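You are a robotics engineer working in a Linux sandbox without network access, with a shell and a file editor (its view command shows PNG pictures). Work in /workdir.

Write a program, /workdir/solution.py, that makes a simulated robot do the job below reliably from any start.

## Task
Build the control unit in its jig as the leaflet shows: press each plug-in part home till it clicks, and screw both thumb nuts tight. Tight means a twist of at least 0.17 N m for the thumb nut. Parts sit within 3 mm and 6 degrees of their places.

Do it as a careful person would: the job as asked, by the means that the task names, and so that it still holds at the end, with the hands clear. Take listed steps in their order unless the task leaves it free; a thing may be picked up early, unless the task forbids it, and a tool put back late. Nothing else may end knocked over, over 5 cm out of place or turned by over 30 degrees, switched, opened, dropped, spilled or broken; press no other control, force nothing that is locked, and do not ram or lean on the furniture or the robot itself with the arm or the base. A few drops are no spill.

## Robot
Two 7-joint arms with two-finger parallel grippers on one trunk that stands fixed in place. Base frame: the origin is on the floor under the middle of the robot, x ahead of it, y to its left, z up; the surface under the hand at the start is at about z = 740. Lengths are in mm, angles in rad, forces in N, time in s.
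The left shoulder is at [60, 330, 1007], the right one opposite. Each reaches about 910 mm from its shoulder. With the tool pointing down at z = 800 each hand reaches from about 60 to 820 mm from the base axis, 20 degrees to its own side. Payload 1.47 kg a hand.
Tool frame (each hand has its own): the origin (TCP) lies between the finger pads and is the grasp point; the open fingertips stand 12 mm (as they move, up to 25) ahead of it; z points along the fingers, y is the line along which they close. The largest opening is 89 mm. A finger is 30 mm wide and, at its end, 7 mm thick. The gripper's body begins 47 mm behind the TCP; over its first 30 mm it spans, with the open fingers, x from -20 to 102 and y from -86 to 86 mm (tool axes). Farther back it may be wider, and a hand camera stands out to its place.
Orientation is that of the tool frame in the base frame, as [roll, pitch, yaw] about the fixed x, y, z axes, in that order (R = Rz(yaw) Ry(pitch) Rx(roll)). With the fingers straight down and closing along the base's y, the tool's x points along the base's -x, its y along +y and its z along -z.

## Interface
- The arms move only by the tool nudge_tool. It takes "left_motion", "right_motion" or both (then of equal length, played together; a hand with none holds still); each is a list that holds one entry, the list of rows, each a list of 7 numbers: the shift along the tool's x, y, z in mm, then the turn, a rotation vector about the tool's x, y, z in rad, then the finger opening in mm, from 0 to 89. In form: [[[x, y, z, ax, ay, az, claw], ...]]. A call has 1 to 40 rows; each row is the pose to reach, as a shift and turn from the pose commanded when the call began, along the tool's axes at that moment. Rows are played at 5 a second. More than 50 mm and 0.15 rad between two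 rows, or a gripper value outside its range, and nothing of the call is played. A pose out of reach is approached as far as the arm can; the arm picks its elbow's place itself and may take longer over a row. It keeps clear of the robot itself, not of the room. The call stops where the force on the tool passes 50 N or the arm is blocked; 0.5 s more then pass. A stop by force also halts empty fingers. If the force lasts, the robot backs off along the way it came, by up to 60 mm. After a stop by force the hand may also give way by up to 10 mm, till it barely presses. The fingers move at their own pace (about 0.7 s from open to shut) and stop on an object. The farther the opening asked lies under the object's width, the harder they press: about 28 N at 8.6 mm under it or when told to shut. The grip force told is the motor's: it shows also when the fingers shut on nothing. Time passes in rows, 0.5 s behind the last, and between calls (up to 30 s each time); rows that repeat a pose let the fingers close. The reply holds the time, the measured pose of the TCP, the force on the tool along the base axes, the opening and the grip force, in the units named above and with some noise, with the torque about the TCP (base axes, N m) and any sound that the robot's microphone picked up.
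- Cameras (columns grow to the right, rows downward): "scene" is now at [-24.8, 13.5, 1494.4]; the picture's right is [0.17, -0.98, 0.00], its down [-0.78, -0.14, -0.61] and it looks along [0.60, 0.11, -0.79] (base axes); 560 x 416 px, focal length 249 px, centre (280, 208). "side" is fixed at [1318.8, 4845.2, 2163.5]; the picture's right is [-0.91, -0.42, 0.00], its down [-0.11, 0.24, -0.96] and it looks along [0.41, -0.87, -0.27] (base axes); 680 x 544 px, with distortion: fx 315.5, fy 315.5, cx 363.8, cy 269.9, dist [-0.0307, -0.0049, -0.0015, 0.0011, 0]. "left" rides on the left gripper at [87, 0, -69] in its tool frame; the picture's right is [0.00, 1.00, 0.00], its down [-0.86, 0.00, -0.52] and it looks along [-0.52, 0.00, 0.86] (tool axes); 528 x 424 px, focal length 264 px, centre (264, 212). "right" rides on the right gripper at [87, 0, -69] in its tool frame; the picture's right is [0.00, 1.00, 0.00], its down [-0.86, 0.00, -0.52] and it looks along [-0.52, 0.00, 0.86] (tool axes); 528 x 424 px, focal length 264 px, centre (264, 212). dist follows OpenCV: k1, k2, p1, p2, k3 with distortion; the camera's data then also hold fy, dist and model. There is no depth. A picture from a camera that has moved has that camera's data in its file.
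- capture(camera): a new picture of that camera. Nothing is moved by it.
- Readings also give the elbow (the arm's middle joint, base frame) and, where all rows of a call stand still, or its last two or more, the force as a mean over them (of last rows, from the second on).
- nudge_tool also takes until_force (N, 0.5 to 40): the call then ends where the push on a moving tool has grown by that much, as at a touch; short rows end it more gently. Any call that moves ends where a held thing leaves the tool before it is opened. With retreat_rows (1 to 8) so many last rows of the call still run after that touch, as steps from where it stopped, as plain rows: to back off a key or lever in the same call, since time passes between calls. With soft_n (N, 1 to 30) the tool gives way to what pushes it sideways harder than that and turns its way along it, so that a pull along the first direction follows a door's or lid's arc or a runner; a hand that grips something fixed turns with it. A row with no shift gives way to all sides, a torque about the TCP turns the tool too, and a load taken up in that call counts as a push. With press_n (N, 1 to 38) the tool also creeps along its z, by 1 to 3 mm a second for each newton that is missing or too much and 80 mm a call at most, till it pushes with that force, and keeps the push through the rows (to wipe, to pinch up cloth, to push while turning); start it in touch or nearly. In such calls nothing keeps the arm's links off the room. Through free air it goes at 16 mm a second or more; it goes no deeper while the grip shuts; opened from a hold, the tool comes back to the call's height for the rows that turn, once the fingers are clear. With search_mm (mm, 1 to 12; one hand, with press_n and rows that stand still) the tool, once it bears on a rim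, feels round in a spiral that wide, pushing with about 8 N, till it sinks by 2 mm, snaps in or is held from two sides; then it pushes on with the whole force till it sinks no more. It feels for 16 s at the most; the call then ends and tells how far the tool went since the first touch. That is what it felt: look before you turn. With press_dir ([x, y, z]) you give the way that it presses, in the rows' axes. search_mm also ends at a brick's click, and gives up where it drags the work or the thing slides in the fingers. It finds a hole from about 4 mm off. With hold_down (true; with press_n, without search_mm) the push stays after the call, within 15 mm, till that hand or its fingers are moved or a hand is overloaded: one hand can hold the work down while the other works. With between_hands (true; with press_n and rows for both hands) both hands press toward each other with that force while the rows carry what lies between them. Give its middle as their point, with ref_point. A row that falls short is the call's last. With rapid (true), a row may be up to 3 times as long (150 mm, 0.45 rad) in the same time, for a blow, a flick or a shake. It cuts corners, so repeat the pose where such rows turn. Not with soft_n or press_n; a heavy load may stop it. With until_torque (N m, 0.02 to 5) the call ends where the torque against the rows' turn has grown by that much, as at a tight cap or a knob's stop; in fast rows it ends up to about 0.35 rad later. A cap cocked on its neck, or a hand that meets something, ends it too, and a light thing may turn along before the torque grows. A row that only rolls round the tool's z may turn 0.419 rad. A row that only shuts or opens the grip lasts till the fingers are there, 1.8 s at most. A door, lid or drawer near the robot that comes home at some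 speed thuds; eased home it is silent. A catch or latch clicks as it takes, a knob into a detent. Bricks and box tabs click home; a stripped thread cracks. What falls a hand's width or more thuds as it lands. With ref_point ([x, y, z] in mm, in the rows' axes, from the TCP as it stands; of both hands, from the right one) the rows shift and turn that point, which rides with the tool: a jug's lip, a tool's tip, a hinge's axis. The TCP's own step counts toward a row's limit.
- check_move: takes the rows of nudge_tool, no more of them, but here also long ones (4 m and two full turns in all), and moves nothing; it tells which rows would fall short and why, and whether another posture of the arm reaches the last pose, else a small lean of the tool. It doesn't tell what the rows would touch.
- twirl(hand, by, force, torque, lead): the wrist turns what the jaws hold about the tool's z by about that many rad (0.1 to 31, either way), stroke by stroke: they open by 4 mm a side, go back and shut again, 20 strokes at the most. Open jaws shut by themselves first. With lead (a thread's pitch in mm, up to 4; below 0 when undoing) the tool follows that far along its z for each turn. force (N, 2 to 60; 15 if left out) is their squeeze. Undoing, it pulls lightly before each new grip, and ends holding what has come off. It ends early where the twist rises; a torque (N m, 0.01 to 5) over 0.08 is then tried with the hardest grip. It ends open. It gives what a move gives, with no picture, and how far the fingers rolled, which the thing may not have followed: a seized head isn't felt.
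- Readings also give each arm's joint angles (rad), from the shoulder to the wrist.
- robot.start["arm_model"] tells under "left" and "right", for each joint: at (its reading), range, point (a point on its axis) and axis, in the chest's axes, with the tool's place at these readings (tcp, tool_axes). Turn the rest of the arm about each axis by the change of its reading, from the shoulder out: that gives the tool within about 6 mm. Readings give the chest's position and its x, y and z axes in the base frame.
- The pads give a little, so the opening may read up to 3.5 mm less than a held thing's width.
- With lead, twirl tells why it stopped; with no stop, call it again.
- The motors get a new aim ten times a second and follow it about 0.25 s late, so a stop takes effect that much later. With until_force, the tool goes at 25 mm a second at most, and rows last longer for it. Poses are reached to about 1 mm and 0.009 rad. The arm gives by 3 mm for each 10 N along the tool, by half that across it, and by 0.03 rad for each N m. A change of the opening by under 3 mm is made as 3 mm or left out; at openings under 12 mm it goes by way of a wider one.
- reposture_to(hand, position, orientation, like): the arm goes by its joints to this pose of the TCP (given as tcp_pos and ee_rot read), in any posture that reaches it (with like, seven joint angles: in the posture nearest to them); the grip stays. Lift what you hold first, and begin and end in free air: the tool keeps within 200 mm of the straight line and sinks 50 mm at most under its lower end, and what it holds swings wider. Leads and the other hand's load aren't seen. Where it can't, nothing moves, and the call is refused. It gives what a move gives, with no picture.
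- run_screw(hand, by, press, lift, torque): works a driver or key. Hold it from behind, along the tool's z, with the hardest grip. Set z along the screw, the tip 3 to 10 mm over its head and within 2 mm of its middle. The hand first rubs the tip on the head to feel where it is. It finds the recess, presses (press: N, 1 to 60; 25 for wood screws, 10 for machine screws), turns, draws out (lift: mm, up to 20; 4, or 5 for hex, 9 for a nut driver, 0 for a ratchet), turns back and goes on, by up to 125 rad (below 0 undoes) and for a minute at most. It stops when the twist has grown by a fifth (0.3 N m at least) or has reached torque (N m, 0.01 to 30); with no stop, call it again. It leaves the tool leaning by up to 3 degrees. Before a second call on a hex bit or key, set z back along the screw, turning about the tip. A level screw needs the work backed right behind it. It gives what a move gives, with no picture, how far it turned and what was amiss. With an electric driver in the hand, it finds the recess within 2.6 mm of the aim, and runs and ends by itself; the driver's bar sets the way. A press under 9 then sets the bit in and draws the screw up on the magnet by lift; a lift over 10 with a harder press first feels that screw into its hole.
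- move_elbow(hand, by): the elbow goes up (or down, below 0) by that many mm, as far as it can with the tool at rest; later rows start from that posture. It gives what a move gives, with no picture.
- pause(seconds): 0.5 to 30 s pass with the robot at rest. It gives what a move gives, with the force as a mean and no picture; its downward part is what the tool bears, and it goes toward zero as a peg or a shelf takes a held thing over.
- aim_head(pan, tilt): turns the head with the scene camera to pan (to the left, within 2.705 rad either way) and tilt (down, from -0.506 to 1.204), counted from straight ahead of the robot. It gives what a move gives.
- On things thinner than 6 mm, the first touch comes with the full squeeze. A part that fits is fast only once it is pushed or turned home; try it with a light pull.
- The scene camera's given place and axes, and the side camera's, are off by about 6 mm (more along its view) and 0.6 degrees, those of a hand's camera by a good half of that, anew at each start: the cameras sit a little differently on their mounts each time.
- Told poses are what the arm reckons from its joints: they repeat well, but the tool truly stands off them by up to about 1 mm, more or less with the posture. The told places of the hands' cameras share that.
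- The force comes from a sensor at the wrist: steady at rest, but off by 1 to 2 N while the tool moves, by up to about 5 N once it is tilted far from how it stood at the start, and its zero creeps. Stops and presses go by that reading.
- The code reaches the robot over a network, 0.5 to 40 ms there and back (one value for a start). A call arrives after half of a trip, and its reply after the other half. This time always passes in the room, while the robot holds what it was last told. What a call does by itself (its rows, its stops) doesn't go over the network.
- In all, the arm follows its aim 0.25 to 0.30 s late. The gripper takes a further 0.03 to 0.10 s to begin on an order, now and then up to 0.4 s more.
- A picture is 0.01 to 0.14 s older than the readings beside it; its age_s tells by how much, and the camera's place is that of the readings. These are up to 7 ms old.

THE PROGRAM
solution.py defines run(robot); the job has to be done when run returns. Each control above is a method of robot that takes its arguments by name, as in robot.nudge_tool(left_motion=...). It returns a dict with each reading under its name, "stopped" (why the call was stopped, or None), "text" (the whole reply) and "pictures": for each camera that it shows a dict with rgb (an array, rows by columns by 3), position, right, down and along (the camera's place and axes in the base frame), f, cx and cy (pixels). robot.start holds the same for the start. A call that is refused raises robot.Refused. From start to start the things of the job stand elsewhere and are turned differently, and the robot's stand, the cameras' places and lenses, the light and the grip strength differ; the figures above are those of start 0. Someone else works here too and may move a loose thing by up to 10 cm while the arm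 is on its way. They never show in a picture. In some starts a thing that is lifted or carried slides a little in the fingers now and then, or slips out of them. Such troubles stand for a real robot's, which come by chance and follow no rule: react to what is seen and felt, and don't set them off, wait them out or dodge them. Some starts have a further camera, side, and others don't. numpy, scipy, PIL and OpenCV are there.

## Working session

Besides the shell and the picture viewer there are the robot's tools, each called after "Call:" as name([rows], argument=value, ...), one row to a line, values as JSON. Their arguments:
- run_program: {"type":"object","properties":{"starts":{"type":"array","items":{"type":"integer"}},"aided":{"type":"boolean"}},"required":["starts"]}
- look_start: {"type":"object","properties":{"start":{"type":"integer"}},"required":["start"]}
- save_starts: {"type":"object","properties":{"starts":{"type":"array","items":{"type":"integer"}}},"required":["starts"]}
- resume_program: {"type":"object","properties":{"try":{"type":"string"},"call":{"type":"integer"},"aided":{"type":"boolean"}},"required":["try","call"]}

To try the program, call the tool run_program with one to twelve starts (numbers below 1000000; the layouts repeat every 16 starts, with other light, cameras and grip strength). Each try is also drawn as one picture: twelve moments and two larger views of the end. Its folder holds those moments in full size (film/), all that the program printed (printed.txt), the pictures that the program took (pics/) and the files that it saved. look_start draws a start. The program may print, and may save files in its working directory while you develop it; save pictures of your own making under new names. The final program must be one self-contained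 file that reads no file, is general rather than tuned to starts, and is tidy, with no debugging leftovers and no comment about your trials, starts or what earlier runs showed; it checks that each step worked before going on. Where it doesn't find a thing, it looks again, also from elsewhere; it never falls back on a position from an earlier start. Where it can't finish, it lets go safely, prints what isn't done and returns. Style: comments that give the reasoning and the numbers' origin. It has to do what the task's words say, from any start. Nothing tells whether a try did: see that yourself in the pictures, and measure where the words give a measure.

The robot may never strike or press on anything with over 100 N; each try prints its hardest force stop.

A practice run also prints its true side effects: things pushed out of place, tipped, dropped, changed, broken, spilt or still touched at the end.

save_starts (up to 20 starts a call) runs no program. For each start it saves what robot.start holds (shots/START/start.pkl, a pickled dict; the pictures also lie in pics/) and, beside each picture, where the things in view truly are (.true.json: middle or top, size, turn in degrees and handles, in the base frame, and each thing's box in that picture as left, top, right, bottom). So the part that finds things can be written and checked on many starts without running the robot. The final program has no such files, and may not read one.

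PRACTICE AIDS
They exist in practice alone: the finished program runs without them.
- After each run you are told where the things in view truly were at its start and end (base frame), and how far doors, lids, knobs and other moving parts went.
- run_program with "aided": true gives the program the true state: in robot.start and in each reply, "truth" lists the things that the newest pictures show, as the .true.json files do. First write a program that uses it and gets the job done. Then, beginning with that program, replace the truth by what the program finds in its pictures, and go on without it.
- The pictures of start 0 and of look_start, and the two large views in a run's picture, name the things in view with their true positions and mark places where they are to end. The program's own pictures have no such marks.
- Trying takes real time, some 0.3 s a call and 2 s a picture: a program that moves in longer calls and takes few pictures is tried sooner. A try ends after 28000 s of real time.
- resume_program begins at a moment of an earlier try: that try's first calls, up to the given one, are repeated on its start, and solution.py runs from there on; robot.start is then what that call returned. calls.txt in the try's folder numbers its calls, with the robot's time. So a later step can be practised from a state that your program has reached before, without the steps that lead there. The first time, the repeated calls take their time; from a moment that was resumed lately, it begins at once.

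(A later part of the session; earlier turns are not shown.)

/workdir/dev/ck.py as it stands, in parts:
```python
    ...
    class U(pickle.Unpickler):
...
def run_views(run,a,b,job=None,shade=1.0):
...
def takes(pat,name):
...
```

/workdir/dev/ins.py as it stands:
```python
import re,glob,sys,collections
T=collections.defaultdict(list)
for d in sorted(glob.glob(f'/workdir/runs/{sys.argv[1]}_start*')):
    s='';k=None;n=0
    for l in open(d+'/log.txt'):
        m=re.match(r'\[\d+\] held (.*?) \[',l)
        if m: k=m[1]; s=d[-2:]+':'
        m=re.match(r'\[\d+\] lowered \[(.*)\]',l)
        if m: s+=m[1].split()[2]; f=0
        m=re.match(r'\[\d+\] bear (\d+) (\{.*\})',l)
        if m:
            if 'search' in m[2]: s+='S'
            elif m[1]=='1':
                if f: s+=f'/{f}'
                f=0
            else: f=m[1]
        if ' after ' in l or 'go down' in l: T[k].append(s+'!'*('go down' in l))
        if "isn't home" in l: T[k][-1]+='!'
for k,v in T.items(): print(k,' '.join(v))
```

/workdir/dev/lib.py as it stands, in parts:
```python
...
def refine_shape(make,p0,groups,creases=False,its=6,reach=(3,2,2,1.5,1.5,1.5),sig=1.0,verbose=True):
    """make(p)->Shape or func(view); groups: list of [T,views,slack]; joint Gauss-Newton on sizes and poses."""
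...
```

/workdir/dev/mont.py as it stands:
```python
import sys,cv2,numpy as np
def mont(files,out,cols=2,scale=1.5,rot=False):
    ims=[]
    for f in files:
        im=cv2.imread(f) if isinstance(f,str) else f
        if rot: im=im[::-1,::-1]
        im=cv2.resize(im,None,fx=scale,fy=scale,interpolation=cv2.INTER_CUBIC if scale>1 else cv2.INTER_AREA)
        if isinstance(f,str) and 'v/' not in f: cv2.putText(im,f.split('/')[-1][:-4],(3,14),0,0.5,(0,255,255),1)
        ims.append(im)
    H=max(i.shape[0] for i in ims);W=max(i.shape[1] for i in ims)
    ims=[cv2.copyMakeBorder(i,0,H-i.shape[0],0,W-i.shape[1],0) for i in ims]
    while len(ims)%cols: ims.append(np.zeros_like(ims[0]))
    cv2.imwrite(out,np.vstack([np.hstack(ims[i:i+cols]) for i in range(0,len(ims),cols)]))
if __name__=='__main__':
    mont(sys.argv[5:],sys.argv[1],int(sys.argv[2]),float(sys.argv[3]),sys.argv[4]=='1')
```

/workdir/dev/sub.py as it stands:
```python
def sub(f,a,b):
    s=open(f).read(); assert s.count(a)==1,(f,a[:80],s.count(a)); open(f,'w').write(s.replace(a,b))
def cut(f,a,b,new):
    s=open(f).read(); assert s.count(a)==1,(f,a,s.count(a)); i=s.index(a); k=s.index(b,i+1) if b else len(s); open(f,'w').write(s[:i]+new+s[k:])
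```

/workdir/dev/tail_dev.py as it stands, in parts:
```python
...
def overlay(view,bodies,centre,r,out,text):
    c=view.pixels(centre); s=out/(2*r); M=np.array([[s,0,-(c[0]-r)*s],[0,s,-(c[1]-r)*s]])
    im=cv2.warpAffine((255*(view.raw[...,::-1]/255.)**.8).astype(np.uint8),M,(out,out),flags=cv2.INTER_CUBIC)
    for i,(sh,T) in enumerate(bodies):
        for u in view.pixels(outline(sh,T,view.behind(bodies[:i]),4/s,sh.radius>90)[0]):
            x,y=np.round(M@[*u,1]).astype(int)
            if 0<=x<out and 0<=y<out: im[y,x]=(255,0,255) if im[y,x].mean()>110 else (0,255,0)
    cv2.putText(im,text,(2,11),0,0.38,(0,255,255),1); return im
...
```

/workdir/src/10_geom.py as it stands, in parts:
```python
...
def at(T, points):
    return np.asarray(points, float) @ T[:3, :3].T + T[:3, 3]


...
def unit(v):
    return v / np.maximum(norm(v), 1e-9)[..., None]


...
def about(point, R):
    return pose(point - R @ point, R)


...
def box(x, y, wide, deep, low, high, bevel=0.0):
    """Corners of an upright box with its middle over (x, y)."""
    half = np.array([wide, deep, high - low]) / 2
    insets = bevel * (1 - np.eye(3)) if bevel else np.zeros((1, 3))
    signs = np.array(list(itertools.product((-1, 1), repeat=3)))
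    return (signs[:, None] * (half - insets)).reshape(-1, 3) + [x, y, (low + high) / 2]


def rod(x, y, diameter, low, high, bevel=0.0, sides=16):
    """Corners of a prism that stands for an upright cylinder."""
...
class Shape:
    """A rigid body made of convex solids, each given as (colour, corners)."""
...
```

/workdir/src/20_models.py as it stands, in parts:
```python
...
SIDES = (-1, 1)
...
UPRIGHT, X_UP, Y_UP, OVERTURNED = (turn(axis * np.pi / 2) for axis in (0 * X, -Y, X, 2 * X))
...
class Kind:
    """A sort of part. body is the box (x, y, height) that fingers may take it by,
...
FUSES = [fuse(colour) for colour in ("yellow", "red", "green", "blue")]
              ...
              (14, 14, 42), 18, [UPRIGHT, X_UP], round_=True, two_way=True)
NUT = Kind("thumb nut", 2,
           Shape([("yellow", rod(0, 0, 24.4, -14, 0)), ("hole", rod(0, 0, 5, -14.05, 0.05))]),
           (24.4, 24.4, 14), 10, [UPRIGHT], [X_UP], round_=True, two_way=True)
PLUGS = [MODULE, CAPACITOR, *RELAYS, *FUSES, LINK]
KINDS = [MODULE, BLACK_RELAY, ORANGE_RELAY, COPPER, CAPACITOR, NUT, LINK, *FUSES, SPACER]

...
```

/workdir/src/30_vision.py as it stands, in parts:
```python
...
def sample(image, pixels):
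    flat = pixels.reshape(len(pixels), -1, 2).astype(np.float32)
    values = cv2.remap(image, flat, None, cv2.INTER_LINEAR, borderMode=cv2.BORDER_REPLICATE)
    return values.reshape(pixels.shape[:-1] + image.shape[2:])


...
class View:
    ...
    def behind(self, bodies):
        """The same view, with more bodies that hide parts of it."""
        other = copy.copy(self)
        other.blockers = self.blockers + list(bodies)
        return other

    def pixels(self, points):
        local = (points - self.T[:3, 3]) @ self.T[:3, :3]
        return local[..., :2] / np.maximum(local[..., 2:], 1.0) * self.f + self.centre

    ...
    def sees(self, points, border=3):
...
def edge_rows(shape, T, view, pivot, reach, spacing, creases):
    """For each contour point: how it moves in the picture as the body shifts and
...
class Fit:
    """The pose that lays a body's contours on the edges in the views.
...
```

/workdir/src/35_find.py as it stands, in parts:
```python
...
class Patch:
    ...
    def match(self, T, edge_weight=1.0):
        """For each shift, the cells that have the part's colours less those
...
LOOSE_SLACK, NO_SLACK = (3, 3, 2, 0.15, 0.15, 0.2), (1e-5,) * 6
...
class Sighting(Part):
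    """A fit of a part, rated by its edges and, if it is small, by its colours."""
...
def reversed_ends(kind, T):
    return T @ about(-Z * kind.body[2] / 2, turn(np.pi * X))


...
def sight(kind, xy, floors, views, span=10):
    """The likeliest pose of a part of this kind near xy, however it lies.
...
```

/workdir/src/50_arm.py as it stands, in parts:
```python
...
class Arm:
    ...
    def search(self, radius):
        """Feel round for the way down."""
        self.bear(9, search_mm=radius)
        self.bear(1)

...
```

View /workdir/v/m.png

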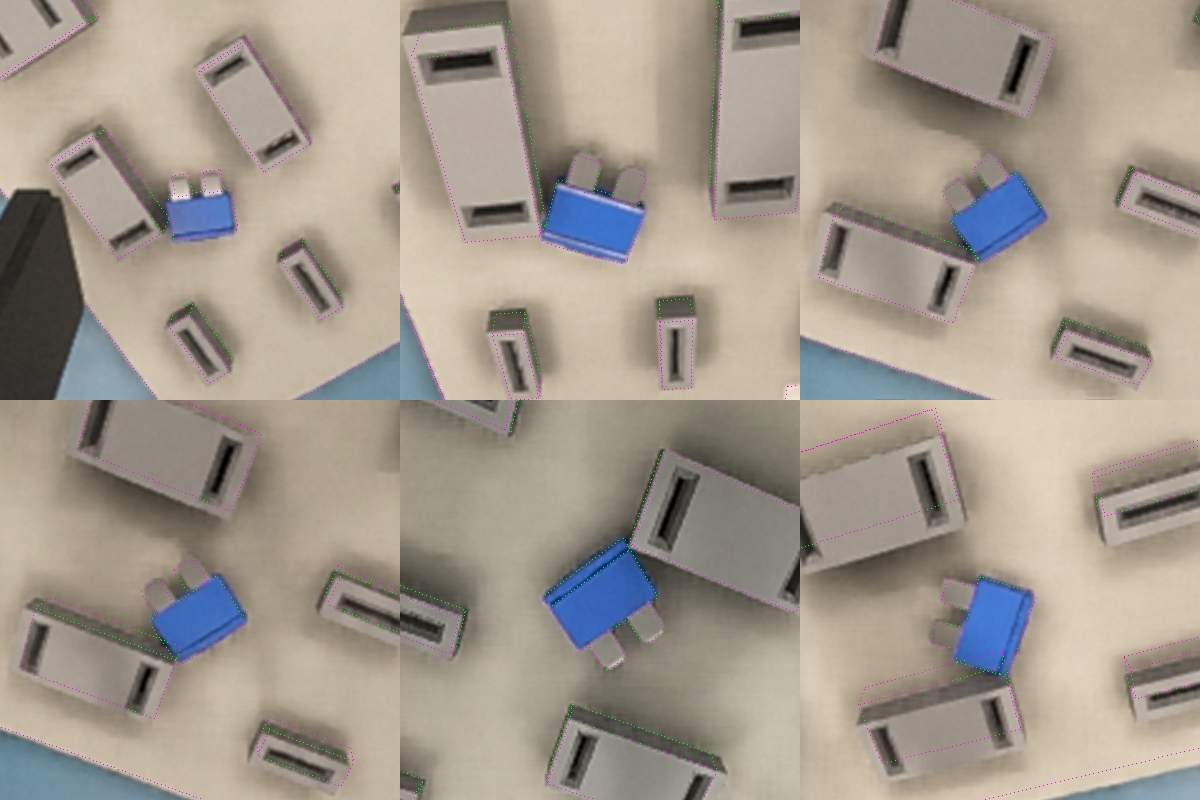

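```bash
cd /workdir; python - <<'E'
import glob,re
for d in sorted(glob.glob('/workdir/runs/01[78]_*')):
    if d.endswith(('65','66')): continue
    L=open(d+'/log.txt').read().split('\n'); s=int(d[-2:])
    for i,l in enumerate(L):
        m=re.match(r'\[(\d+)\] take (.*) (left|right) cost ([\d.]+) rating (\S+)',l)
        if m and float(m[4])>4.5 and 'cover' not in m[2]:
            nx=[x for x in L[i+1:i+3]]
            ok=any(' grip ' in x for x in nx)
            print(s%16,s,m[1],m[2],m[3],m[4],'OK' if ok else 'FAIL '+' '.join(x.split(': ')[-1][:30] for x in nx if not x.startswith('[')), [x.split('felt')[1] for x in nx if 'felt' in x])
E
python dev/ins.py 018 | tail -40
```

```text
0 48 130 logic module right 5.72 FAIL the right hand didn't get the  []
0 48 146 logic module right 5.72 FAIL the right hand didn't get the  []
0 48 343 capacitor right 8.25 OK []
0 48 688 red fuse right 5.0 OK []
0 48 737 green fuse left 7.75 FAIL the left hand didn't get the g []
0 48 755 green fuse left 10.52 FAIL the left hand didn't get the g []
0 48 771 green fuse left 11.17 FAIL the green fuse is no longer wh []
0 48 784 green fuse left 10.04 FAIL the left hand didn't get the g []
0 48 800 green fuse left 8.47 FAIL the left hand didn't get the g []
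0 48 816 green fuse left 9.79 FAIL the left hand didn't get the g []
0 48 832 green fuse left 10.06 FAIL the left hand didn't get the g []
0 48 849 green fuse left 9.79 FAIL the left hand didn't get the g Traceback (most recent call la []
1 49 75 copper block left 4.52 OK []
1 49 510 yellow fuse right 4.56 OK []
1 49 587 red fuse right 5.07 FAIL the right hand didn't get the  []
2 50 129 logic module right 9.14 OK []
2 50 415 black relay right 6.31 OK []
3 51 576 red fuse right 4.95 FAIL the right hand didn't get the  []
3 51 596 red fuse right 5.58 FAIL the right hand didn't get the  []
3 51 615 red fuse left 6.97 OK []
5 53 792 green fuse left 4.54 OK []
5 53 847 green fuse left 6.96 OK []
5 53 915 blue fuse left 7.24 FAIL the left hand didn't get the b []
5 53 930 blue fuse left 8.19 FAIL the left hand didn't get the b []
5 53 942 blue fuse left 6.09 FAIL the left hand didn't get the b []
5 53 960 blue fuse right 6.75 FAIL the right hand didn't get the  []
5 53 976 blue fuse left 6.1 FAIL the left hand didn't get the b []
5 53 988 blue fuse left 5.64 FAIL the left hand didn't get the b []
5 53 1023 blue fuse left 5.18 FAIL the left hand didn't get the b Traceback (most recent call la []
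6 54 128 copper block left 4.63 OK []
6 54 240 logic module right 6.32 FAIL the fingers met something on t []
6 54 254 logic module right 6.32 FAIL the fingers met something on t []
6 54 718 yellow fuse right 8.27 OK []
6 54 782 yellow fuse right 4.9 OK []
6 54 862 yellow fuse left 8.03 OK []
6 54 1082 green fuse right 4.63 OK []
9 57 613 red fuse right 11.97 OK [' 0.0 3 -2.48']
9 57 728 blue fuse left 5.78 OK [' 2.32 3 7.1']
9 57 878 bus link right 4.69 OK [' 0.0 3 3.17']
10 58 425 logic module right 6.01 OK [' 0.0 3 -1.39']
10 58 933 green fuse left 6.37 OK [' 0.0 3 5.61']
10 58 1100 bus link left 6.86 OK [' 0.0 3 -0.27']
11 59 946 green fuse left 7.14 OK [' 0.0 3 6.09']
11 59 1080 bus link right 4.66 OK [' 0.0 3 0.87']
12 60 543 yellow fuse right 8.51 OK [' 0.0 3 4.93']
12 60 661 green fuse right 6.31 OK [' 0.0 3 -1.01']
12 60 725 blue fuse left 6.88 FAIL the left hand didn't get the b [' 2.16 3 6.68']
12 60 745 blue fuse left 10.95 FAIL the fingers met something on t [' 6.71 3 10.67']
12 60 759 blue fuse left 13.09 FAIL the fingers met something on t [' 6.96 3 10.55']
12 60 774 blue fuse right 10.94 FAIL the fingers met something on t [' 11.45 3 15.27']
12 60 793 blue fuse right 11.92 FAIL the fingers met something on t [' 8.87 3 9.99']
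12 60 812 blue fuse right 10.94 FAIL the fingers met something on t [' 11.32 3 15.21']
12 60 831 blue fuse right 10.88 FAIL the fingers met something on t [' 10.66 3 14.85']
12 60 856 blue fuse left 9.66 FAIL the left hand didn't get the b [' 3.13 3 5.48']
12 60 874 blue fuse right 9.79 FAIL the fingers met something on t [' 9.15 3 9.6']
12 60 891 blue fuse left 8.43 FAIL the fingers met something on t [' 10.79 3 15.84']
13 61 184 logic module right 4.63 OK [' 0.0 3 6.55']
13 61 726 red fuse right 4.61 OK [' 0.0 3 -1.11']
13 61 838 blue fuse left 5.04 OK [' 0.71 3 0.19']
0 64 147 logic module right 6.39 OK [' 0.0 3 -0.52']
0 64 916 spacer right 4.7 OK [' 0.0 0 0.64']
5 69 657 green fuse left 4.54 OK [' 0.0 3 -0.17']
5 69 761 blue fuse right 8.96 FAIL the right hand didn't get the  [' 0.0 3 -1.1']
5 69 779 blue fuse left 7.39 OK [' 0.0 3 0.44']
copper block 56:1.7 57:0.7 58:1.7 59:0.2 60:1.4 61:0.2 62:1.6 63:1.6 64:0.1 69:1.2
power board 56:46.7S 57:-0.1 58:-0. 59:1.5 60:0.3 61:-0.5 62:-0.3 63:0.2 64:56.1S 69:-0.
logic module 56:3.6/18 57:3.9/24 58:5.8/18 59:5.3/18 60:4.5/18 61:5.4/18 62:4./18 63:4./18 64:5.3/18 69:3.8/18
capacitor 56:6./29 56:5.9/18 57:4.6/24 57:4.2/24 58:6.7/24 58:6./29 59:6.2/24 59:6.4/29 60:7./29 60:3.3/18 61:6.4/18 61:5.9/18 62:3.9/18 62:5.7/18 63:3.8/18 63:6.5/29 64:6.8/29 64:6.3/24 69:3.8/18 69:5.9/24
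black relay 56:8.3/34 56:8./24 56:8./24 57:8./24 57:7.9/29 57:8.3/29 58:11.2S/29 58:8./34 58:8.5/29 59:8.6/34 59:8.3/29 59:9./29 60:8.9/29 60:7.3/24 60:8.4/29 61:8.5/29 61:8.6/24 61:8.9/29 62:7.7/24 62:7.8/24 62:9.3S/38/38! 62:6.9/29 63:8.4/29 63:8./29 63:8.3/29 64:8.7/29 64:8.6/34 64:8.5/24 69:8.3/29 69:7.6/29 69:8.4/29
orange relay 56:8.1/29 57:9./24 58:8./29 59:10.6S/24 60:6.2/24 61:8.1/29 62:7.4/29 63:7.8/24 64:8.1/29 69:7.4/29
yellow fuse 56:6.4S/29 57:6.7S/29 58:5.5/24 59:6.8S/18 60:5.3/29 61:7.9S/24 62:4.1/18 63:5.5/24 64:7.2S/24 69:4.7/24
red fuse 56:5.2/24 57:4.5/24 58:4.6/24 59:3.9/18 60:4.8/18 61:5.4/29 62:4.2/18 63:5.5/24 64:6.1S/18 69:5.7/34
green fuse 56:5./24 57:5.7/29 58:5.9/18 59:5.9/29 60:6.6S/18 61:6.7S/18 62:5.6/29 63:4.8/24 64:6.2S/29 69:4.5/24
blue fuse 56:5./29 57:5.8/29 58:5.6/29 59:5.4/29 61:6.3S/18 62:5.3/24 63:5./24 64:6./29 69:5./29
bus link 56:2./34 56:1.4/29 57:1.3/24 57:1.9/34 58:2./24 58:2.2/24 59:7.8S/10! 59:1.6/24 59:7.3S/29 61:1.1/29 61:1./38/34 62:2.2/24 62:1.4/29 63:1.7/24 63:2./24 64:1./29 64:8.9S/24 69:2.6/29 69:2.3/34
spacer 56:0.7 56:0.2 57:0.1 57:0.4 58:0.3 58:0.8 59:41.6S 59:0.2 61:-0.2 61:-0.4 62:0.1 62:1.1 63:-0.1 63:0.6 64:-0.4 64:0.5 69:0.7 69:0.
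cover 56:-0.2 57:0. 58:0.5 61:-0.2 62:0.2 63:-0.2 64:3.1S! 69:-0.7
thumb nut 56:5. 56:6.7S 57:7.2S 57:8.4S 58:2.7! 61:6.8S 61:4.7 62:6.9S 62:10.S 63:7.7S 63:8.3S 69:6.3S 69:8.3S
```

```bash
cd /workdir && cat > /tmp/a.py <<'E'
import sys; sys.path.insert(0,'/workdir/dev')
from ck import *
G=[];U=[]
for s,n,k,c,T,views in takes('018_start5[68]','nut'):
    if T[2,2]>0: T=reversed_ends(NUT,T)
    if s=='58' and n in (1417,1434): G.append([reversed_ends(NUT,T),views,(3,3,3,1e-3,1e-3,1e-3)])
    elif len(U)<3: U.append([T,views,(3,3,3,1e-3,1e-3,1e-3)])
mk=lambda p:[("yellow",rod(0,0,p['d'],-p['h'],0)),("yellow",rod(0,0,p['c'],-p['H'],-p['h'])),("hole",rod(0,0,p['b'],-p['H']-.05,.05))]
p=dict(d=24.4,h=10,c=13,H=14,b=5)
for i in range(2): p=refine_shape(mk,p,G+U,True,reach=(6,4,3,2,1.5,1.5))
S=Shape(mk(p))
cv2.imwrite('/workdir/v/m.png',np.vstack([np.hstack([overlay(g[1][i],[(S,g[0])],at(g[0],S.middle),40,240,True) for g in G+U]) for i in (0,1)]))
E
python /tmp/a.py; sed -n 60,170p src/10_geom.py
```

```text
d=25.32 h=9.52 c=14.77 H=13.78? b=4.81 | support [0.28 0.3  0.55 0.45 0.36]
d=25.33 h=9.43 c=14.87 H=13.75? b=4.78 | support [0.28 0.3  0.55 0.45 0.37]
def about(point, R):
    return pose(point - R @ point, R)


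def apart(A, B):
    """Distance and angle between two poses."""
    return norm(A[:3, 3] - B[:3, 3]), norm(rotvec(A[:3, :3].T @ B[:3, :3]))


def between(A, B, share):
    """The pose that lies this share of the straight way from A to B."""
    step = inv(A) @ B
    return A @ pose(step[:3, 3] * share, turn(rotvec(step) * share))


def frame(x, z):
    """The rotation with this z axis whose x axis lies nearest to x."""
    y = unit(np.cross(z, x))
    return np.c_[np.cross(y, unit(z)), y, unit(z)]


def down(yaw, pitch=0.0):
    """A tool that points down, its camera toward yaw, its fingers pitched that way."""
    return frame(towards(yaw), -Z) @ turn(pitch * Y)


def box(x, y, wide, deep, low, high, bevel=0.0):
    """Corners of an upright box with its middle over (x, y)."""
    half = np.array([wide, deep, high - low]) / 2
    insets = bevel * (1 - np.eye(3)) if bevel else np.zeros((1, 3))
    signs = np.array(list(itertools.product((-1, 1), repeat=3)))
    return (signs[:, None] * (half - insets)).reshape(-1, 3) + [x, y, (low + high) / 2]


def rod(x, y, diameter, low, high, bevel=0.0, sides=16):
    """Corners of a prism that stands for an upright cylinder."""
    angle = np.arange(sides) * 2 * np.pi / sides
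    grow = 2 / (1 + np.cos(np.pi / sides))        # the same mean radius as the circle
    rings = {(bevel, low), (0.0, low + bevel), (0.0, high - bevel), (bevel, high)}
    return np.vstack([np.c_[x + (diameter / 2 - inset) * grow * np.cos(angle),
                            y + (diameter / 2 - inset) * grow * np.sin(angle),
                            np.full(sides, z)] for inset, z in sorted(rings)])


class Shape:
    """A rigid body made of convex solids, each given as (colour, corners)."""

    def __init__(self, solids):
        self.colours = [colour for colour, _ in solids]
        self.corners = [corners for _, corners in solids]
        self.points = np.vstack(self.corners)
        self.low, self.high = self.points.min(0), self.points.max(0)
        self.middle = (self.low + self.high) / 2
        self.radius = norm(self.points - self.middle).max()
        self.centres = np.array([c.mean(0) for c in self.corners])
        self.radii = np.array([norm(c - c.mean(0)).max() for c in self.corners])
        self.planes, edges, owners = [], [], []
        for index, corners in enumerate(self.corners):
            hull = ConvexHull(corners)
            faces = hull.equations
            first = (abs(faces[:, None] - faces).max(2) < 1e-5).argmax(1)
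            self.planes.append(faces[np.unique(first)])
            for i, k in zip(*np.nonzero(first[:, None] < first[hull.neighbors])):
                a, b = corners[np.delete(hull.simplices[i], k)]
                edges.append((a, b, faces[i, :3], faces[hull.neighbors[i, k], :3]))
                owners.append(index)
        self.edges, self.owners = np.array(edges), np.array(owners)

    def skin(self):
        """Points all over the surface, too close for a finger to pass between."""
        points = []
        for corners in self.corners:
            spacing = np.clip(np.ptp(corners, axis=0).max() / 50, 2.5, 8)
            for triangle in corners[ConvexHull(corners).simplices]:
                count = int(norm(triangle - np.roll(triangle, 1, 0)).max() / spacing) + 1
                i, k = np.tril_indices(count + 1)
                points.append(np.c_[count - i, i - k, k] / count @ triangle)
                cells = np.round(points[-1] / spacing * 1.5)
                points[-1] = points[-1][np.unique(cells, axis=0, return_index=True)[1]]
        return np.unique(np.vstack(points + [self.points]).round(2), axis=0)

    def cast(self, origin, rays):
        """First hit of each ray, in ray lengths, and the solid hit (-1: none)."""
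        depth, solid = np.full(len(rays), np.inf), np.full(len(rays), -1)
        to = self.centres - origin
        near = (to ** 2).sum(1) - (unit(rays) @ to.T) ** 2 <= self.radii ** 2 + 1e-6
        for index in np.flatnonzero(near.any(0)):
            chosen, planes = np.flatnonzero(near[:, index]), self.planes[index]
            slope = planes[:, :3] @ rays[chosen].T + 1e-12
            cut = -(planes[:, :3] @ origin + planes[:, 3])[:, None] / slope
            enter = np.where(slope < 0, cut, 0).max(0)
            leave = np.where(slope > 0, cut, np.inf).min(0)
            hit = (enter < leave) & (enter < depth[chosen])
            depth[chosen[hit]], solid[chosen[hit]] = enter[hit], index
        return depth, solid

    def distance(self, points, limit):
        """How near the points come to the body (below 0: inside), up to limit."""
        points = points[((points > self.low - limit) & (points < self.high + limit)).all(1)]
        if not len(points):
            return limit
        spread = ((points ** 2).sum(1)[:, None] - 2 * points @ self.centres.T
                  + (self.centres ** 2).sum(1))
        near = spread < (self.radii + limit) ** 2
        for index in np.flatnonzero(near.any(0)):
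            planes = self.planes[index]
            heights = planes[:, :3] @ points[near[:, index]].T + planes[:, 3:]
            limit = min(limit, heights.max(0).min())
        return limit
```

View /workdir/v/m.png

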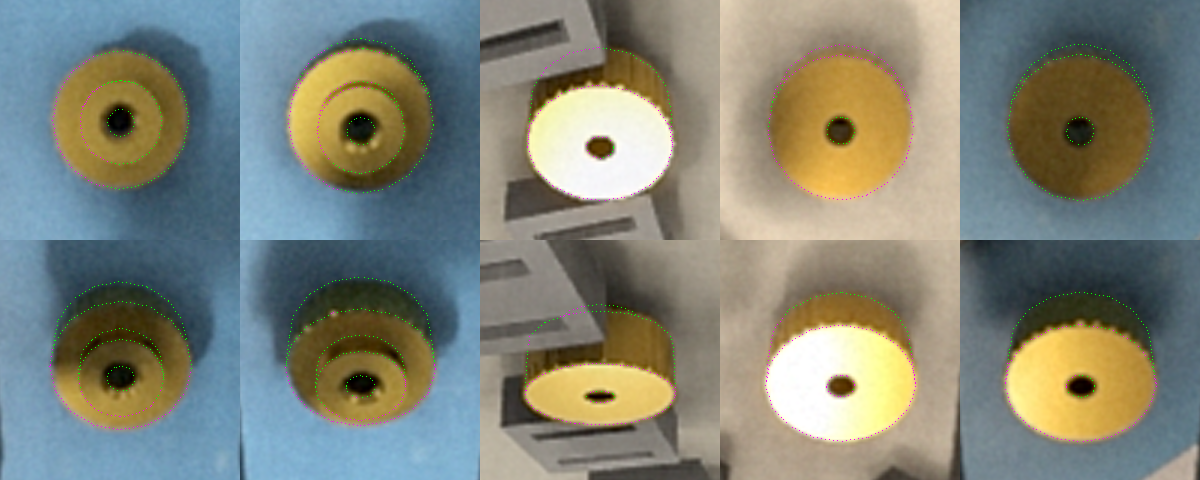

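```bash
cd /workdir && python - <<'E'
import sys; sys.path.insert(0,'dev')
from sub import *
cut('src/20_models.py','NUT = Kind(','PLUGS =','''NUT = Kind("thumb nut", 2,
           Shape([("yellow", rod(0, 0, 24.9, -9.8, 0)), ("yellow", rod(0, 0, 14.5, -14, -9.8)),
                  ("hole", rod(0, 0, 4.8, -14.05, 0.05))]),
           (24.9, 24.9, 9.8), 9.5, [UPRIGHT], [X_UP, OVERTURNED], round_=True)
''')
E
cat > /tmp/a.py <<'E'
import sys; sys.path.insert(0,'/workdir/dev')
from ck import *
def blades(T,view):
    pts=at(T,[(0,s*y,z) for s in SIDES for y,z in ((2.05,-14.5),(2.05,-17),(7.25,-14.5),(7.25,-17),(3.7,-19),(5.6,-19))])
    return np.mean(sample(view.edges,view.pixels(pts))*view.sees(pts))
for name in ('nut','fuse'):
    R=[]
    for s,n,k,c,T,views in takes('01[78]_start*' if name=='nut' else '018_start[56][0-46-9]',name):
        if name=='nut' and T[2,2]>0.3: T=T@about(-7*Z,OVERTURNED)
        if name=='fuse' and c==0: continue
        o=[]
        for P in (T,reversed_ends(k,T)):
            f=Sighting(k,P,views,(3,3,3,.003,.003,.05),(8,5,3,2,1.5),name=='nut'); o.append((f.support,sum(blades(f.T,v) for v in views)))
        R.append((round(o[0][0]-o[1][0],2),round(o[0][0],2),round(o[0][1]-o[1][1],2),s,n))
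    R.sort(); print(name,len(R)); print(*[' '.join(map(str,r)) for r in R[:10]],sep='\n'); print(np.median([r[0] for r in R]))
E
rm -rf runs/018_start66; python /tmp/a.py
```

```text
Traceback (most recent call last):
  File "/tmp/a.py", line 8, in <module>
    for s,n,k,c,T,views in takes('01[78]_start*' if name=='nut' else '018_start[56][0-46-9]',name):
                           ~~~~~^^^^^^^^^^^^^^^^^^^^^^^^^^^^^^^^^^^^^^^^^^^^^^^^^^^^^^^^^^^^^^^^^^
  File "/workdir/dev/ck.py", line 27, in takes
    run=os.path.basename(d); L=open(d+'/log.txt').read().split('\n'); job=load_ck(run+'/ck_*')
                                                                          ~~~~~~~^^^^^^^^^^^^^
  File "/workdir/dev/ck.py", line 9, in load_ck
    return U(open(glob.glob('/workdir/runs/'+f)[0],'rb')).load()
                  ~~~~~~~~~~~~~~~~~~~~~~~~~~~~~^^^
IndexError: list index out of range
```

```bash
cd /workdir && mkdir -p old && mv runs/018_start65 old/; time python /tmp/a.py
```

```text
nut 41
0.02 0.12 -0.26 51 1390
0.02 0.32 -0.44 58 1434
0.03 0.11 -0.71 57 1028
0.04 0.15 -0.35 57 1042
0.05 0.32 -0.61 58 1417
0.06 0.15 -0.44 62 1188
0.06 0.15 0.25 51 1403
0.12 0.28 0.11 57 997
0.13 0.34 0.03 61 1102
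0.14 0.32 -0.16 58 1633
0.16
fuse 78
-0.04 0.28 -0.3 60 725
0.03 0.29 -0.04 60 856
0.04 0.4 0.08 60 593
0.05 0.16 0.86 58 1037
0.05 0.32 0.59 63 588
0.05 0.36 0.77 56 547
0.06 0.29 0.15 64 567
0.08 0.36 1.25 57 547
0.08 0.37 1.17 57 613
0.09 0.27 1.28 64 730
0.12
real	0m9.613s
user	0m9.046s
sys	0m0.690s
```

```bash
cd /workdir && cat > /tmp/a.py <<'E'
import sys; sys.path.insert(0,'/workdir/dev')
from ck import *
def bore_votes(T, view):
    z=0 if (view.T[:3,3]-T[:3,3])@T[:3,2]>0 else -NUT.height
    bore,face=(sample(view.rgb,view.pixels(at(T,rod(0,0,size,z,z))))[:,0].mean() for size in (3,9))
    return 1-bore/face
def rim_votes(T,view):
    z=4.2
    return np.mean(sample(cv2.dilate(view.edges,np.ones((3,3))),view.pixels(at(T,rod(0,0,14.5,z,z)))))
R=[];ims=[]
for s,n,k,c,T,views in takes('01[78]_start*','nut'):
    if T[2,2]>0.3: T=T@about(-7*Z,OVERTURNED)
    f=Sighting(k,T,views,(3,3,3,.003,.003,.05),(8,5,3,2,1.5)); g=Sighting(k,reversed_ends(k,f.T),views,(3,3,3,.003,.003,.05),(8,5,3,2,1.5))
    d=[[bore_votes(P,v)-bore_votes(reversed_ends(k,P),v) for v in views] for P in (f.T,reversed_ends(k,g.T))]
    R.append((round(sum(d[0]),2),np.round(d,2).tolist(),np.round([rim_votes(f.T,v) for v in views],2),s,n,overlay(views[1],[(k.shape,f.T)],f.middle,45,200,text=f'{s} {n}')))
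R.sort(key=lambda r:r[0]); print(*[' '.join(map(str,r[:-1])) for r in R[:9]],sep='\n')
cv2.imwrite('/workdir/v/m.png',np.hstack([r[-1] for r in R[:7]]))
E
python /tmp/a.py | sed 's/\([0-9]\.[0-9][0-9]\)[0-9]*/\1/g'
```

```text
-0.15 [[0.36, -0.5], [0.36, -0.51]] [0.8  0.85] 58 1434
-0.14 [[-0.14, 0.0], [-0.12, -0.03]] [0.56 0.59] 51 1390
-0.07 [[0.01, -0.09], [0.01, -0.11]] [0.51 0.58] 58 1417
0.41 [[0.20, 0.20], [-0.38, -0.62]] [0.55 0.45] 62 1188
0.49 [[-0.15, 0.63], [-0.15, 0.63]] [0.   0.42] 51 1403
0.52 [[0.00, 0.50], [0.00, 0.5]] [0. 0.] 55 1048
0.58 [[0.01, 0.56], [0.01, 0.55]] [0.   0.17] 49 1033
0.65 [[0.02, 0.61], [0.02, 0.61]] [0.   0.39] 58 1532
0.81 [[0.36, 0.44], [0.25, 0.38]] [0.36 0.58] 57 1028
```

View /workdir/v/m.png

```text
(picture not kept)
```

```bash
cd /workdir && W=130 dev/lg 018_start62 538 564 | head -30; dev/tt 018_start62 538 660 "black relay" | cut -c1-200 | sed 's/black relay//g' | awk 'NR<5 || NR%6==0' | head -9; echo;  W=130 dev/lg 018_start59 1108 1120 | head -14; dev/tt 018_start59 1108 1135 link | head -4; echo; W=130 dev/lg 018_start57 1028 1092 | grep -v bear | head -24; dev/tt 018_start57 1020 1092 nut | sed 's/thumb nut//g' | head -14; W=130 dev/lg 018_start56 85 112 | head -12;  W=130 dev/lg 018_start64 98 130 | head -14
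```

```text
[539] lowered [0.6 -0.5 9.3]
[540] bear 9 {'search_mm': 2} [-0.1 3. 8.] [563. 229.3 824.4] 6
[541] bear 1 {} [-0.1 0.3 0.1] [560.5 227. 824.4] 6
[542] bear 10 {} [-1.6 1. 9.4] [560.5 226.9 824.3] 6
[543] bear 18 {} [-1.7 0 17.7] [560.1 227. 824.2] 6
[544] bear 24 {} [-1.9 1.3 23.5] [559.9 227.2 824.1] 6
[545] bear 29 {} [-1.9 1.9 29.] [559.6 227.3 824.] 6
[546] bear 34 {} [-1.4 0.4 32.9] [558.7 227.7 822.4] 6
[547] bear 38 {} [-3.8 2.1 32.7] [556.3 228.5 814.6] 6
[548] bear 1 {} [-1.3 3.1 2.] [561. 228. 814.9] 6
[548] pressed -0.16 False
[553] bear 10 {} [-1.5 1. 10.9] [560. 229. 832.7] 6
[554] bear 18 {} [-1.3 1.3 18.] [559.9 229. 832.7] 6
[555] bear 24 {} [-0.7 0.1 24.1] [559.7 229.1 832.6] 6
[556] bear 29 {} [-1.9 1.2 28.8] [559.7 229.1 832.6] 6
[557] bear 34 {} [-1.4 1.3 34.5] [559.5 229.1 832.5] 6
[558] bear 38 {} [1.2 0.9 36.1] [559.1 229.2 832.5] 6
[559] bear 38 {} [-1.6 0.8 38.5] [559.2 229.2 832.4] 6
[560] bear 1 {} [-0.1 0 0.4] [560.1 229.1 832.9] 6
[563] after black relay 0.5 [0.6 0.6 -0.]
black relay: it isn't home
black relay: no hand can get at the black relay
563 ('', [559, 275, 780], -90.0, 0) ('', [555, 230, 785], -90.0, 26) ('', [559, 367, 780], -91.0, 0)
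607 ('', [559, 275, 780], -90.0, 0) ('', [555, 230, 785], -90.0, 25) ('', [559, 368, 780], -90.0, 0)
622 ('', [559, 276, 780], -90.0, 0) ('', [556, 228, 787], -102.0, 90) ('', [559, 368, 780], -90.0, 0)
643 ('', [559, 276, 780], -90.0, 0) ('', [456, 0, 760], -50.0, 90) ('', [559, 368, 780], -90.0, 0)

[1108] lowered [-0.6 -0.4 7.8]
[1109] bear 9 {'search_mm': 2} [0.1 -0.2 0.5] [468.3 154.2 814.3] 11
[1110] bear 1 {} [0. -1. 1.6] [468.4 153.9 814.] 11
[1111] bear 10 {} [0.4 0.3 -0.1] [466.8 155.6 809.3] 11
[1112] bear 1 {} [0.1 0.3 0.2] [468.6 154.2 806.] 11
[1112] pressed -0.95 False
[1119] after bus link 0.17 [-1.7 -1.4 0.]
bus link: it isn't home
1119 ('bus link', [469, 142, 773], 91.0, 180)
1129 ('bus link', [619, 62, 746], -10.0, 90) ('bus link', [469, 142, 773], 91.0, 180)

[1028] take thumb nut left cost 2.33 rating 0.31 moved [0.4 0.7 2.8] [0 0 0.]
[1029] felt 0.0 0 -0.83
thumb nut: the left hand didn't get the thumb nut
[1042] take thumb nut left cost 2.04 rating 0.39 moved [0.6 -0.6 1.4] [0. 0 0.]
[1043] felt 0.0 0 5.23
[1051] held thumb nut [4.5 4.6 4.7 3.3 2.5 2.4] [0.3 0 -1.5] [0 -0.026 -0.]
[1053] lowered [0.7 -0.8 13.2]
[1055] searched [-0.5 0.6 10.]
thumb nut: it doesn't slip onto its stud
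[1060] held thumb nut [5. 7.5 4.7 7.5 2.2 1.9] [0 0 3.8] [0. -0.019 -0.]
[1062] lowered [0.2 0.3 6.6]
[1064] searched [1.2 0.3 6.2]
thumb nut: it doesn't slip onto its stud
[1065] set down thumb nut [504. 376. 754.]
[1081] take thumb nut left cost 1.53 rating 0.48 moved [-0.5 0.6 -1.5] [0. 0 0.]
[1082] felt 0.0 0 5.5
[1090] held thumb nut [7.5 2.4 7.4 2.2 4.7 2.1] [0.1 0 -1.2] [0. -0.022 -0.]
[1092] lowered [0.1 -0.3 8.4]
1020 ('', [577, 55, 747], -87.0, 0) ('', [565, 283, 813], -38.0, 0)
1034 ('', [581, 54, 747], -90.0, 0) ('', [565, 283, 813], -38.0, 0)
1049 ('', [521, 142, 863], -28.0, 18) ('', [565, 283, 813], -38.0, 0)
1051 ('', [564, 117, 829], -28.0, 18) ('', [565, 283, 813], -38.0, 0)
1058 ('', [522, 140, 861], -27.0, 0) ('', [565, 284, 813], -38.0, 0)
1060 ('', [565, 116, 828], -27.0, 0) ('', [565, 284, 813], -38.0, 0)
1075 ('', [502, 376, 747], 10.0, 0) ('', [565, 284, 813], -38.0, 0)
1088 ('', [521, 140, 869], -32.0, 0) ('', [565, 284, 813], -38.0, 0)
1090 ('', [565, 115, 834], -32.0, 0) ('', [565, 284, 813], -38.0, 0)
[86] lowered [-0.8 0.2 1.7]
[89] after copper block 0.73 [1.3 0.3 -0.]
[95] settle 0.4 [443.6 589.4 739.6]
[100] take power board left cost 1.27 rating 0.75 moved [-0.5 0.1 -0.] [0.003 0.003 0.001]
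[101] felt 0.0 0 5.77
[109] held power board [7.3 7.2 7.2 7.2 7.1 4.2] [-0.6 0 1.2] [0.005 0.001 0.]
[112] lowered [0.9 0 46.7]
[100] take power board left cost 1.28 rating 0.09 moved [-1.7 0.2 1.4] [0. 0 -0.021]
power board: the power board is no longer where it was
[107] settle 0.51 [440.4 552.8 740.6]
[111] settle 0.52 [440.6 553.1 741.]
[116] take power board left cost 1.27 rating 0.92 moved [-0.9 0.1 -1.5] [-0.004 0.006 0.]
[117] felt 0.0 0 7.94
[125] held power board [9.3 9.2 9.2 9.1 9.1 9.] [-0.2 0 0.1] [-0.003 0.004 -0.002]
[127] lowered [0.8 0.5 56.1]
[128] bear 9 {'search_mm': 3} [-0.9 0 0.9] [562.7 297.8 793.3] 0
[129] bear 1 {} [-0.7 -0.1 0.] [562.7 297.8 793.3] 0
[130] searched [0.6 -0.9 0.4]
```

```bash
cd /workdir && cat > dev/srch.py <<'E'
import glob,re,sys,numpy as np
for d in sorted(glob.glob('/workdir/runs/%s_*'%sys.argv[1])):
    R=[l for l in open(d+'/replies.txt') if ' capture ' not in l]; log=open(d+'/log.txt').read().split('\n')
    P=lambda l:np.array(eval(re.search(r' p=(\[.*?\])',l)[1]))
    for i,l in enumerate(R):
        if 'search_mm' in l:
            n=int(l.split()[0]); k=[j for j,x in enumerate(log) if x.startswith(f'[{n}] bear')][0]
            name=[re.search(r'held (.*?) \[',x)[1] for x in log[:k] if '] held' in x][-1]
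            if not re.search(sys.argv[2],name): continue
            low=log[k-1].split('lowered')[-1]; res=[x for x in log[k:k+14] if 'pressed' in x or 'searched' in x or not x.startswith('[')][:1]
            t=float(re.search(r't=([\d.]+)',l)[1])-float(re.search(r't=([\d.]+)',R[i-1])[1])
            print(d.split('start')[-1],n,name,low,(P(R[i+1])-P(R[i-1])).round(1),f'{t:.0f}s',(re.search(r'hand\): (.{0,22})',l) or [0,''])[1],'|',res[0].split('] ',1)[-1][:30] if res else '')
E
python dev/srch.py '018' 'relay|fuse|link|module|capac'; python dev/mont.py v/m.png 4 1 0 runs/018_start59/v/{1080_take1,1099_take1,1106_base0,1119_after0}.png runs/018_start62/v/{0537_base0,0563_after0}.png || ls runs/018_start59/v | grep -E "^1(0[89]|1[01])"
```

```text
56 574 yellow fuse  [0.8 0.2 6.4] [-0.5 -0.5 -2.6] 17s  | pressed -0.97 True
57 594 yellow fuse  [ 1.1 -0.9  6.7] [ 0.8  0.2 -1.1] 17s  | pressed -0.51 True
58 632 black relay  [ 0.7  0.3 11.2] [-0.8  0.6 -5.3] 17s  | pressed 0.21 True
59 466 orange relay  [ 1.   0.1 10.6] [ 1.1  2.1 -5.8] 17s  | pressed -1.07 True
59 828 yellow fuse  [ 0.2 -0.6  6.8] [-1.   2.7 -4.1] 17s  | pressed -1.16 True
59 900 red fuse  [0.2 0.  7.6] [-1.7  2.4 -7.2] 14s it sank and bears agai | red fuse: no contact took it
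59 1109 bus link  [-0.6 -0.4  7.8] [-0.2 -4.  -0.8] 3s the held thing left th | pressed -0.95 False
59 1551 bus link  [-0.6 -0.5  7.3] [-0.5  0.8 -5.1] 2s it sank and bears agai | pressed -1.58 True
60 708 green fuse  [0.5 0.1 6.6] [-0.4 -0.2 -2.8] 17s  | pressed 0.26 True
61 704 yellow fuse  [ 0.5 -0.4  7.9] [-0.3  1.1 -3.6] 17s  | pressed 0.19 True
61 821 green fuse  [ 0.5 -0.2  6.7] [-1.9  0.7 -3.9] 17s  | pressed -0.78 True
61 886 blue fuse  [ 0.7 -0.2  6.3] [-0.7  1.1 -3. ] 17s  | pressed -0.0 True
62 540 black relay  [ 0.6 -0.5  9.3] [-0.1 -1.2  0. ] 17s  | pressed -0.16 False
64 594 yellow fuse  [ 0.9 -0.3  7.2] [-0.4  0.5 -2.6] 17s  | pressed 0.74 True
64 641 red fuse  [0.4 0.6 6.1] [-1.   0.  -2.8] 17s  | pressed -0.39 True
64 709 green fuse  [0.4 0.3 6.2] [-0.3  1.2 -1.7] 17s  | pressed -0.96 True
64 896 bus link  [-0.1  0.3  8.9] [-3.  -0.5 -7.7] 5s it sank and bears agai | pressed -0.44 True
1080_take0.png
1080_take1.pkl
1080_take1.png
1093_take0.png
1093_take1.pkl
1093_take1.png
1106_base0.pkl
1106_base0.png
1119_after0.pkl
1119_after0.png[ WARN:0@0.011] global loadsave.cpp:275 findDecoder imread_('runs/018_start59/v/1099_take1.png'): can't open/read file: check file path/integrity
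Traceback (most recent call last):
  File "/workdir/dev/mont.py", line 15, in <module>
    mont(sys.argv[5:],sys.argv[1],int(sys.argv[2]),float(sys.argv[3]),sys.argv[4]=='1')
    ~~~~^^^^^^^^^^^^^^^^^^^^^^^^^^^^^^^^^^^^^^^^^^^^^^^^^^^^^^^^^^^^^^^^^^^^^^^^^^^^^^^
  File "/workdir/dev/mont.py", line 7, in mont
    im=cv2.resize(im,None,fx=scale,fy=scale,interpolation=cv2.INTER_CUBIC if scale>1 else cv2.INTER_AREA)
cv2.error: OpenCV(4.12.0) /io/opencv/modules/imgproc/src/resize.cpp:4208: error: (-215:Assertion failed) !ssize.empty() in function 'resize'
```

```bash
cd /workdir && cat > /tmp/a.py <<'E'
import sys; sys.path.insert(0,'/workdir/dev')
from ck import *
F=FUSES[0].shape
BL=Shape([("tin",c) for c in F.corners[2:]]); BODY=Shape([(None,box(0,0,6,20,-13.2,0))])
def pv(T,view):
    _,o,w=edge_rows(BL,T,view.behind([(BODY,T)]),T[:3,3],2,1,False)
    return np.sum(w*np.exp(-(o/1.2)**2))/(len(w)+5)
def collar_votes(T, view):
    facing = unit(view.T[:3, 3] - T[:3, 3]) @ T[:3, 2]
    z = 0 if facing > 0 else -NUT.height
    rim = sample(cv2.dilate(view.edges, np.ones((3, 3))), view.pixels(at(T, rod(0, 0, 13, z, z))))
    return facing * (0.3 - rim.mean())
R=[]
for s,n,k,c,T,views in takes('01[78]_start*','fuse'):
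    d=[pv(T,v)-pv(reversed_ends(k,T),v) for v in views]
    R.append((round(sum(d),2),np.round(d,2),s,n,c,overlay(views[0],[(k.shape,T)],at(T,k.shape.middle),40,160,text=f'{s} {n}')))
R.sort(key=lambda r:r[0]); print(len(R),np.percentile([r[0] for r in R],[10,25,50]),*[' '.join(map(str,r[:-1])) for r in R[:10]],sep='\n')
cv2.imwrite('/workdir/v/m.png',np.hstack([r[-1] for r in R[:8]]))
R=[]
for s,n,k,c,T,views in takes('01[78]_start*','nut'):
    if T[2,2]>0.3: T=T@about(-7*Z,OVERTURNED)
    f=Sighting(k,T,views,reaches=(8,5,3,2,1.5)); g=Sighting(k,reversed_ends(k,f.T),views,reaches=(8,5,3,2,1.5))
    R.append((*[round(float(sum(collar_votes(P,v)-collar_votes(reversed_ends(k,P),v) for v in views)),2) for P in (f.T,reversed_ends(k,g.T))],s,n))
print(sorted(R)[:10])
E
python /tmp/a.py
```

```text
218
[-0.12 -0.05  0.56]
-0.27 [-0.15 -0.12] 60 725 6.88
-0.23 [-0.14 -0.09] 49 727 0.0
-0.21 [-0.1  -0.11] 57 762 0.0
-0.21 [-0.14 -0.07] 61 871 0.0
-0.21 [-0.11 -0.1 ] 64 742 0.0
-0.19 [-0.09 -0.1 ] 59 1024 0.0
-0.18 [-0.09 -0.09] 54 1201 0.0
-0.15 [-0.1  -0.05] 53 880 0.0
-0.15 [-0.09 -0.06] 58 1068 0.0
-0.15 [-0.11 -0.04] 59 885 0.0
[(-1.31, -1.26, '58', 1434), (-0.89, -0.87, '51', 1390), (-0.7, -0.71, '62', 1188), (-0.69, -0.7, '49', 996), (-0.51, -0.52, '58', 1417), (-0.36, -0.33, '57', 1042), (-0.24, -0.26, '57', 1028), (-0.15, -0.15, '56', 998), (0.22, 0.55, '62', 1120), (0.24, 0.25, '56', 1019)]
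```

View /workdir/v/m.png

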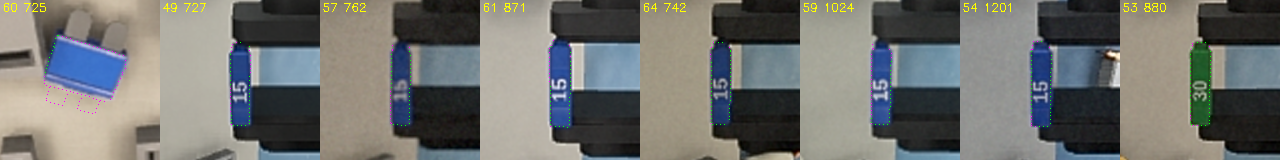

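```bash
cd /workdir && cat > /tmp/a.py <<'E'
import sys; sys.path.insert(0,'/workdir/dev')
from ck import *
BODY=Shape([("yellow",NUT.shape.corners[0])])
def profile(T,views):
    out=[]
    for z in (-2,0,2,4,6):
        out.append(max(sample(v.rgb,v.pixels(at(T,rod(0,0,3.4,z,z))))[:,0].mean()/np.median(sample(v.rgb,v.pixels(at(T,rod(0,0,11,2,2))))[:,0]) for v in views))
    return np.array(out)
R=[]
def test(s,n,T,views):
    f=Fit(BODY,T,views,LOOSE_SLACK,(8,5,3,2,1.5),2,True); p=profile(f.T,views)
    R.append((round(p[3]-p[1],2),p,round(f.support,2),s,n,overlay(views[1],[(NUT.shape,f.T)],f.T[:3,3],40,170,True,text=f'{s} {n}')))
for s,n,k,c,T,views in takes('01[78]_start*','nut'):
    if T[2,2]>0.3: T=T@about(-7*Z,OVERTURNED)
    test(s,n,T,views)
for a,b,xy in ((1407,1409,(793,286)),(1411,1413,(793,286)),(1425,1430,(504,376)),(1391,1393,(763,237)),(1543,1545,(504,376))):
    V=run_views('018_start58',a,b); p=sight(NUT,np.array(xy),np.array([740.,740]),V); print(a,p.T[2,2].round(1),p.middle,round(p.rating,2))
    test('ex',a,p.T if p.T[2,2]>0 else reversed_ends(NUT,p.T),V)
R.sort(key=lambda r:r[0]); print(*[' '.join(map(str,r[:-1])) for r in R[:12]],sep='\n')
cv2.imwrite('/workdir/v/m.png',np.hstack([r[-1] for r in R[:9]]))
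E
python /tmp/a.py
```

```text
1407 -1.0 [793.24 285.72 747.16] 0.63
1411 1.0 [792.03 287.   747.07] 0.54
1425 -1.0 [503.2  376.27 747.18] 0.67
1391 1.0 [762.79 237.02 747.09] 0.64
1543 1.0 [504.61 374.63 747.12] 0.46
-0.52 [0.96 0.84 0.6  0.31 0.21] 0.33 58 1434
-0.23 [0.79 0.55 0.28 0.31 0.67] 0.37 ex 1407
-0.04 [0.56 0.4  0.26 0.37 0.71] 0.38 ex 1425
-0.02 [0.34 0.21 0.1  0.19 0.55] 0.35 58 1417
0.05 [1.   0.98 0.96 1.03 1.08] 0.14 51 1390
0.11 [0.62 0.55 0.57 0.67 0.82] 0.39 ex 1543
0.19 [0.55 0.43 0.32 0.63 0.97] 0.4 ex 1411
0.21 [0.78 0.67 0.77 0.87 0.97] 0.37 58 1399
0.25 [0.39 0.33 0.42 0.58 0.72] 0.34 ex 1391
0.27 [0.49 0.43 0.56 0.7  0.8 ] 0.41 58 1474
0.31 [1.1  0.55 0.86 0.86 0.68] 0.38 62 1188
0.37 [0.55 0.4  0.48 0.78 0.98] 0.41 51 1353
```

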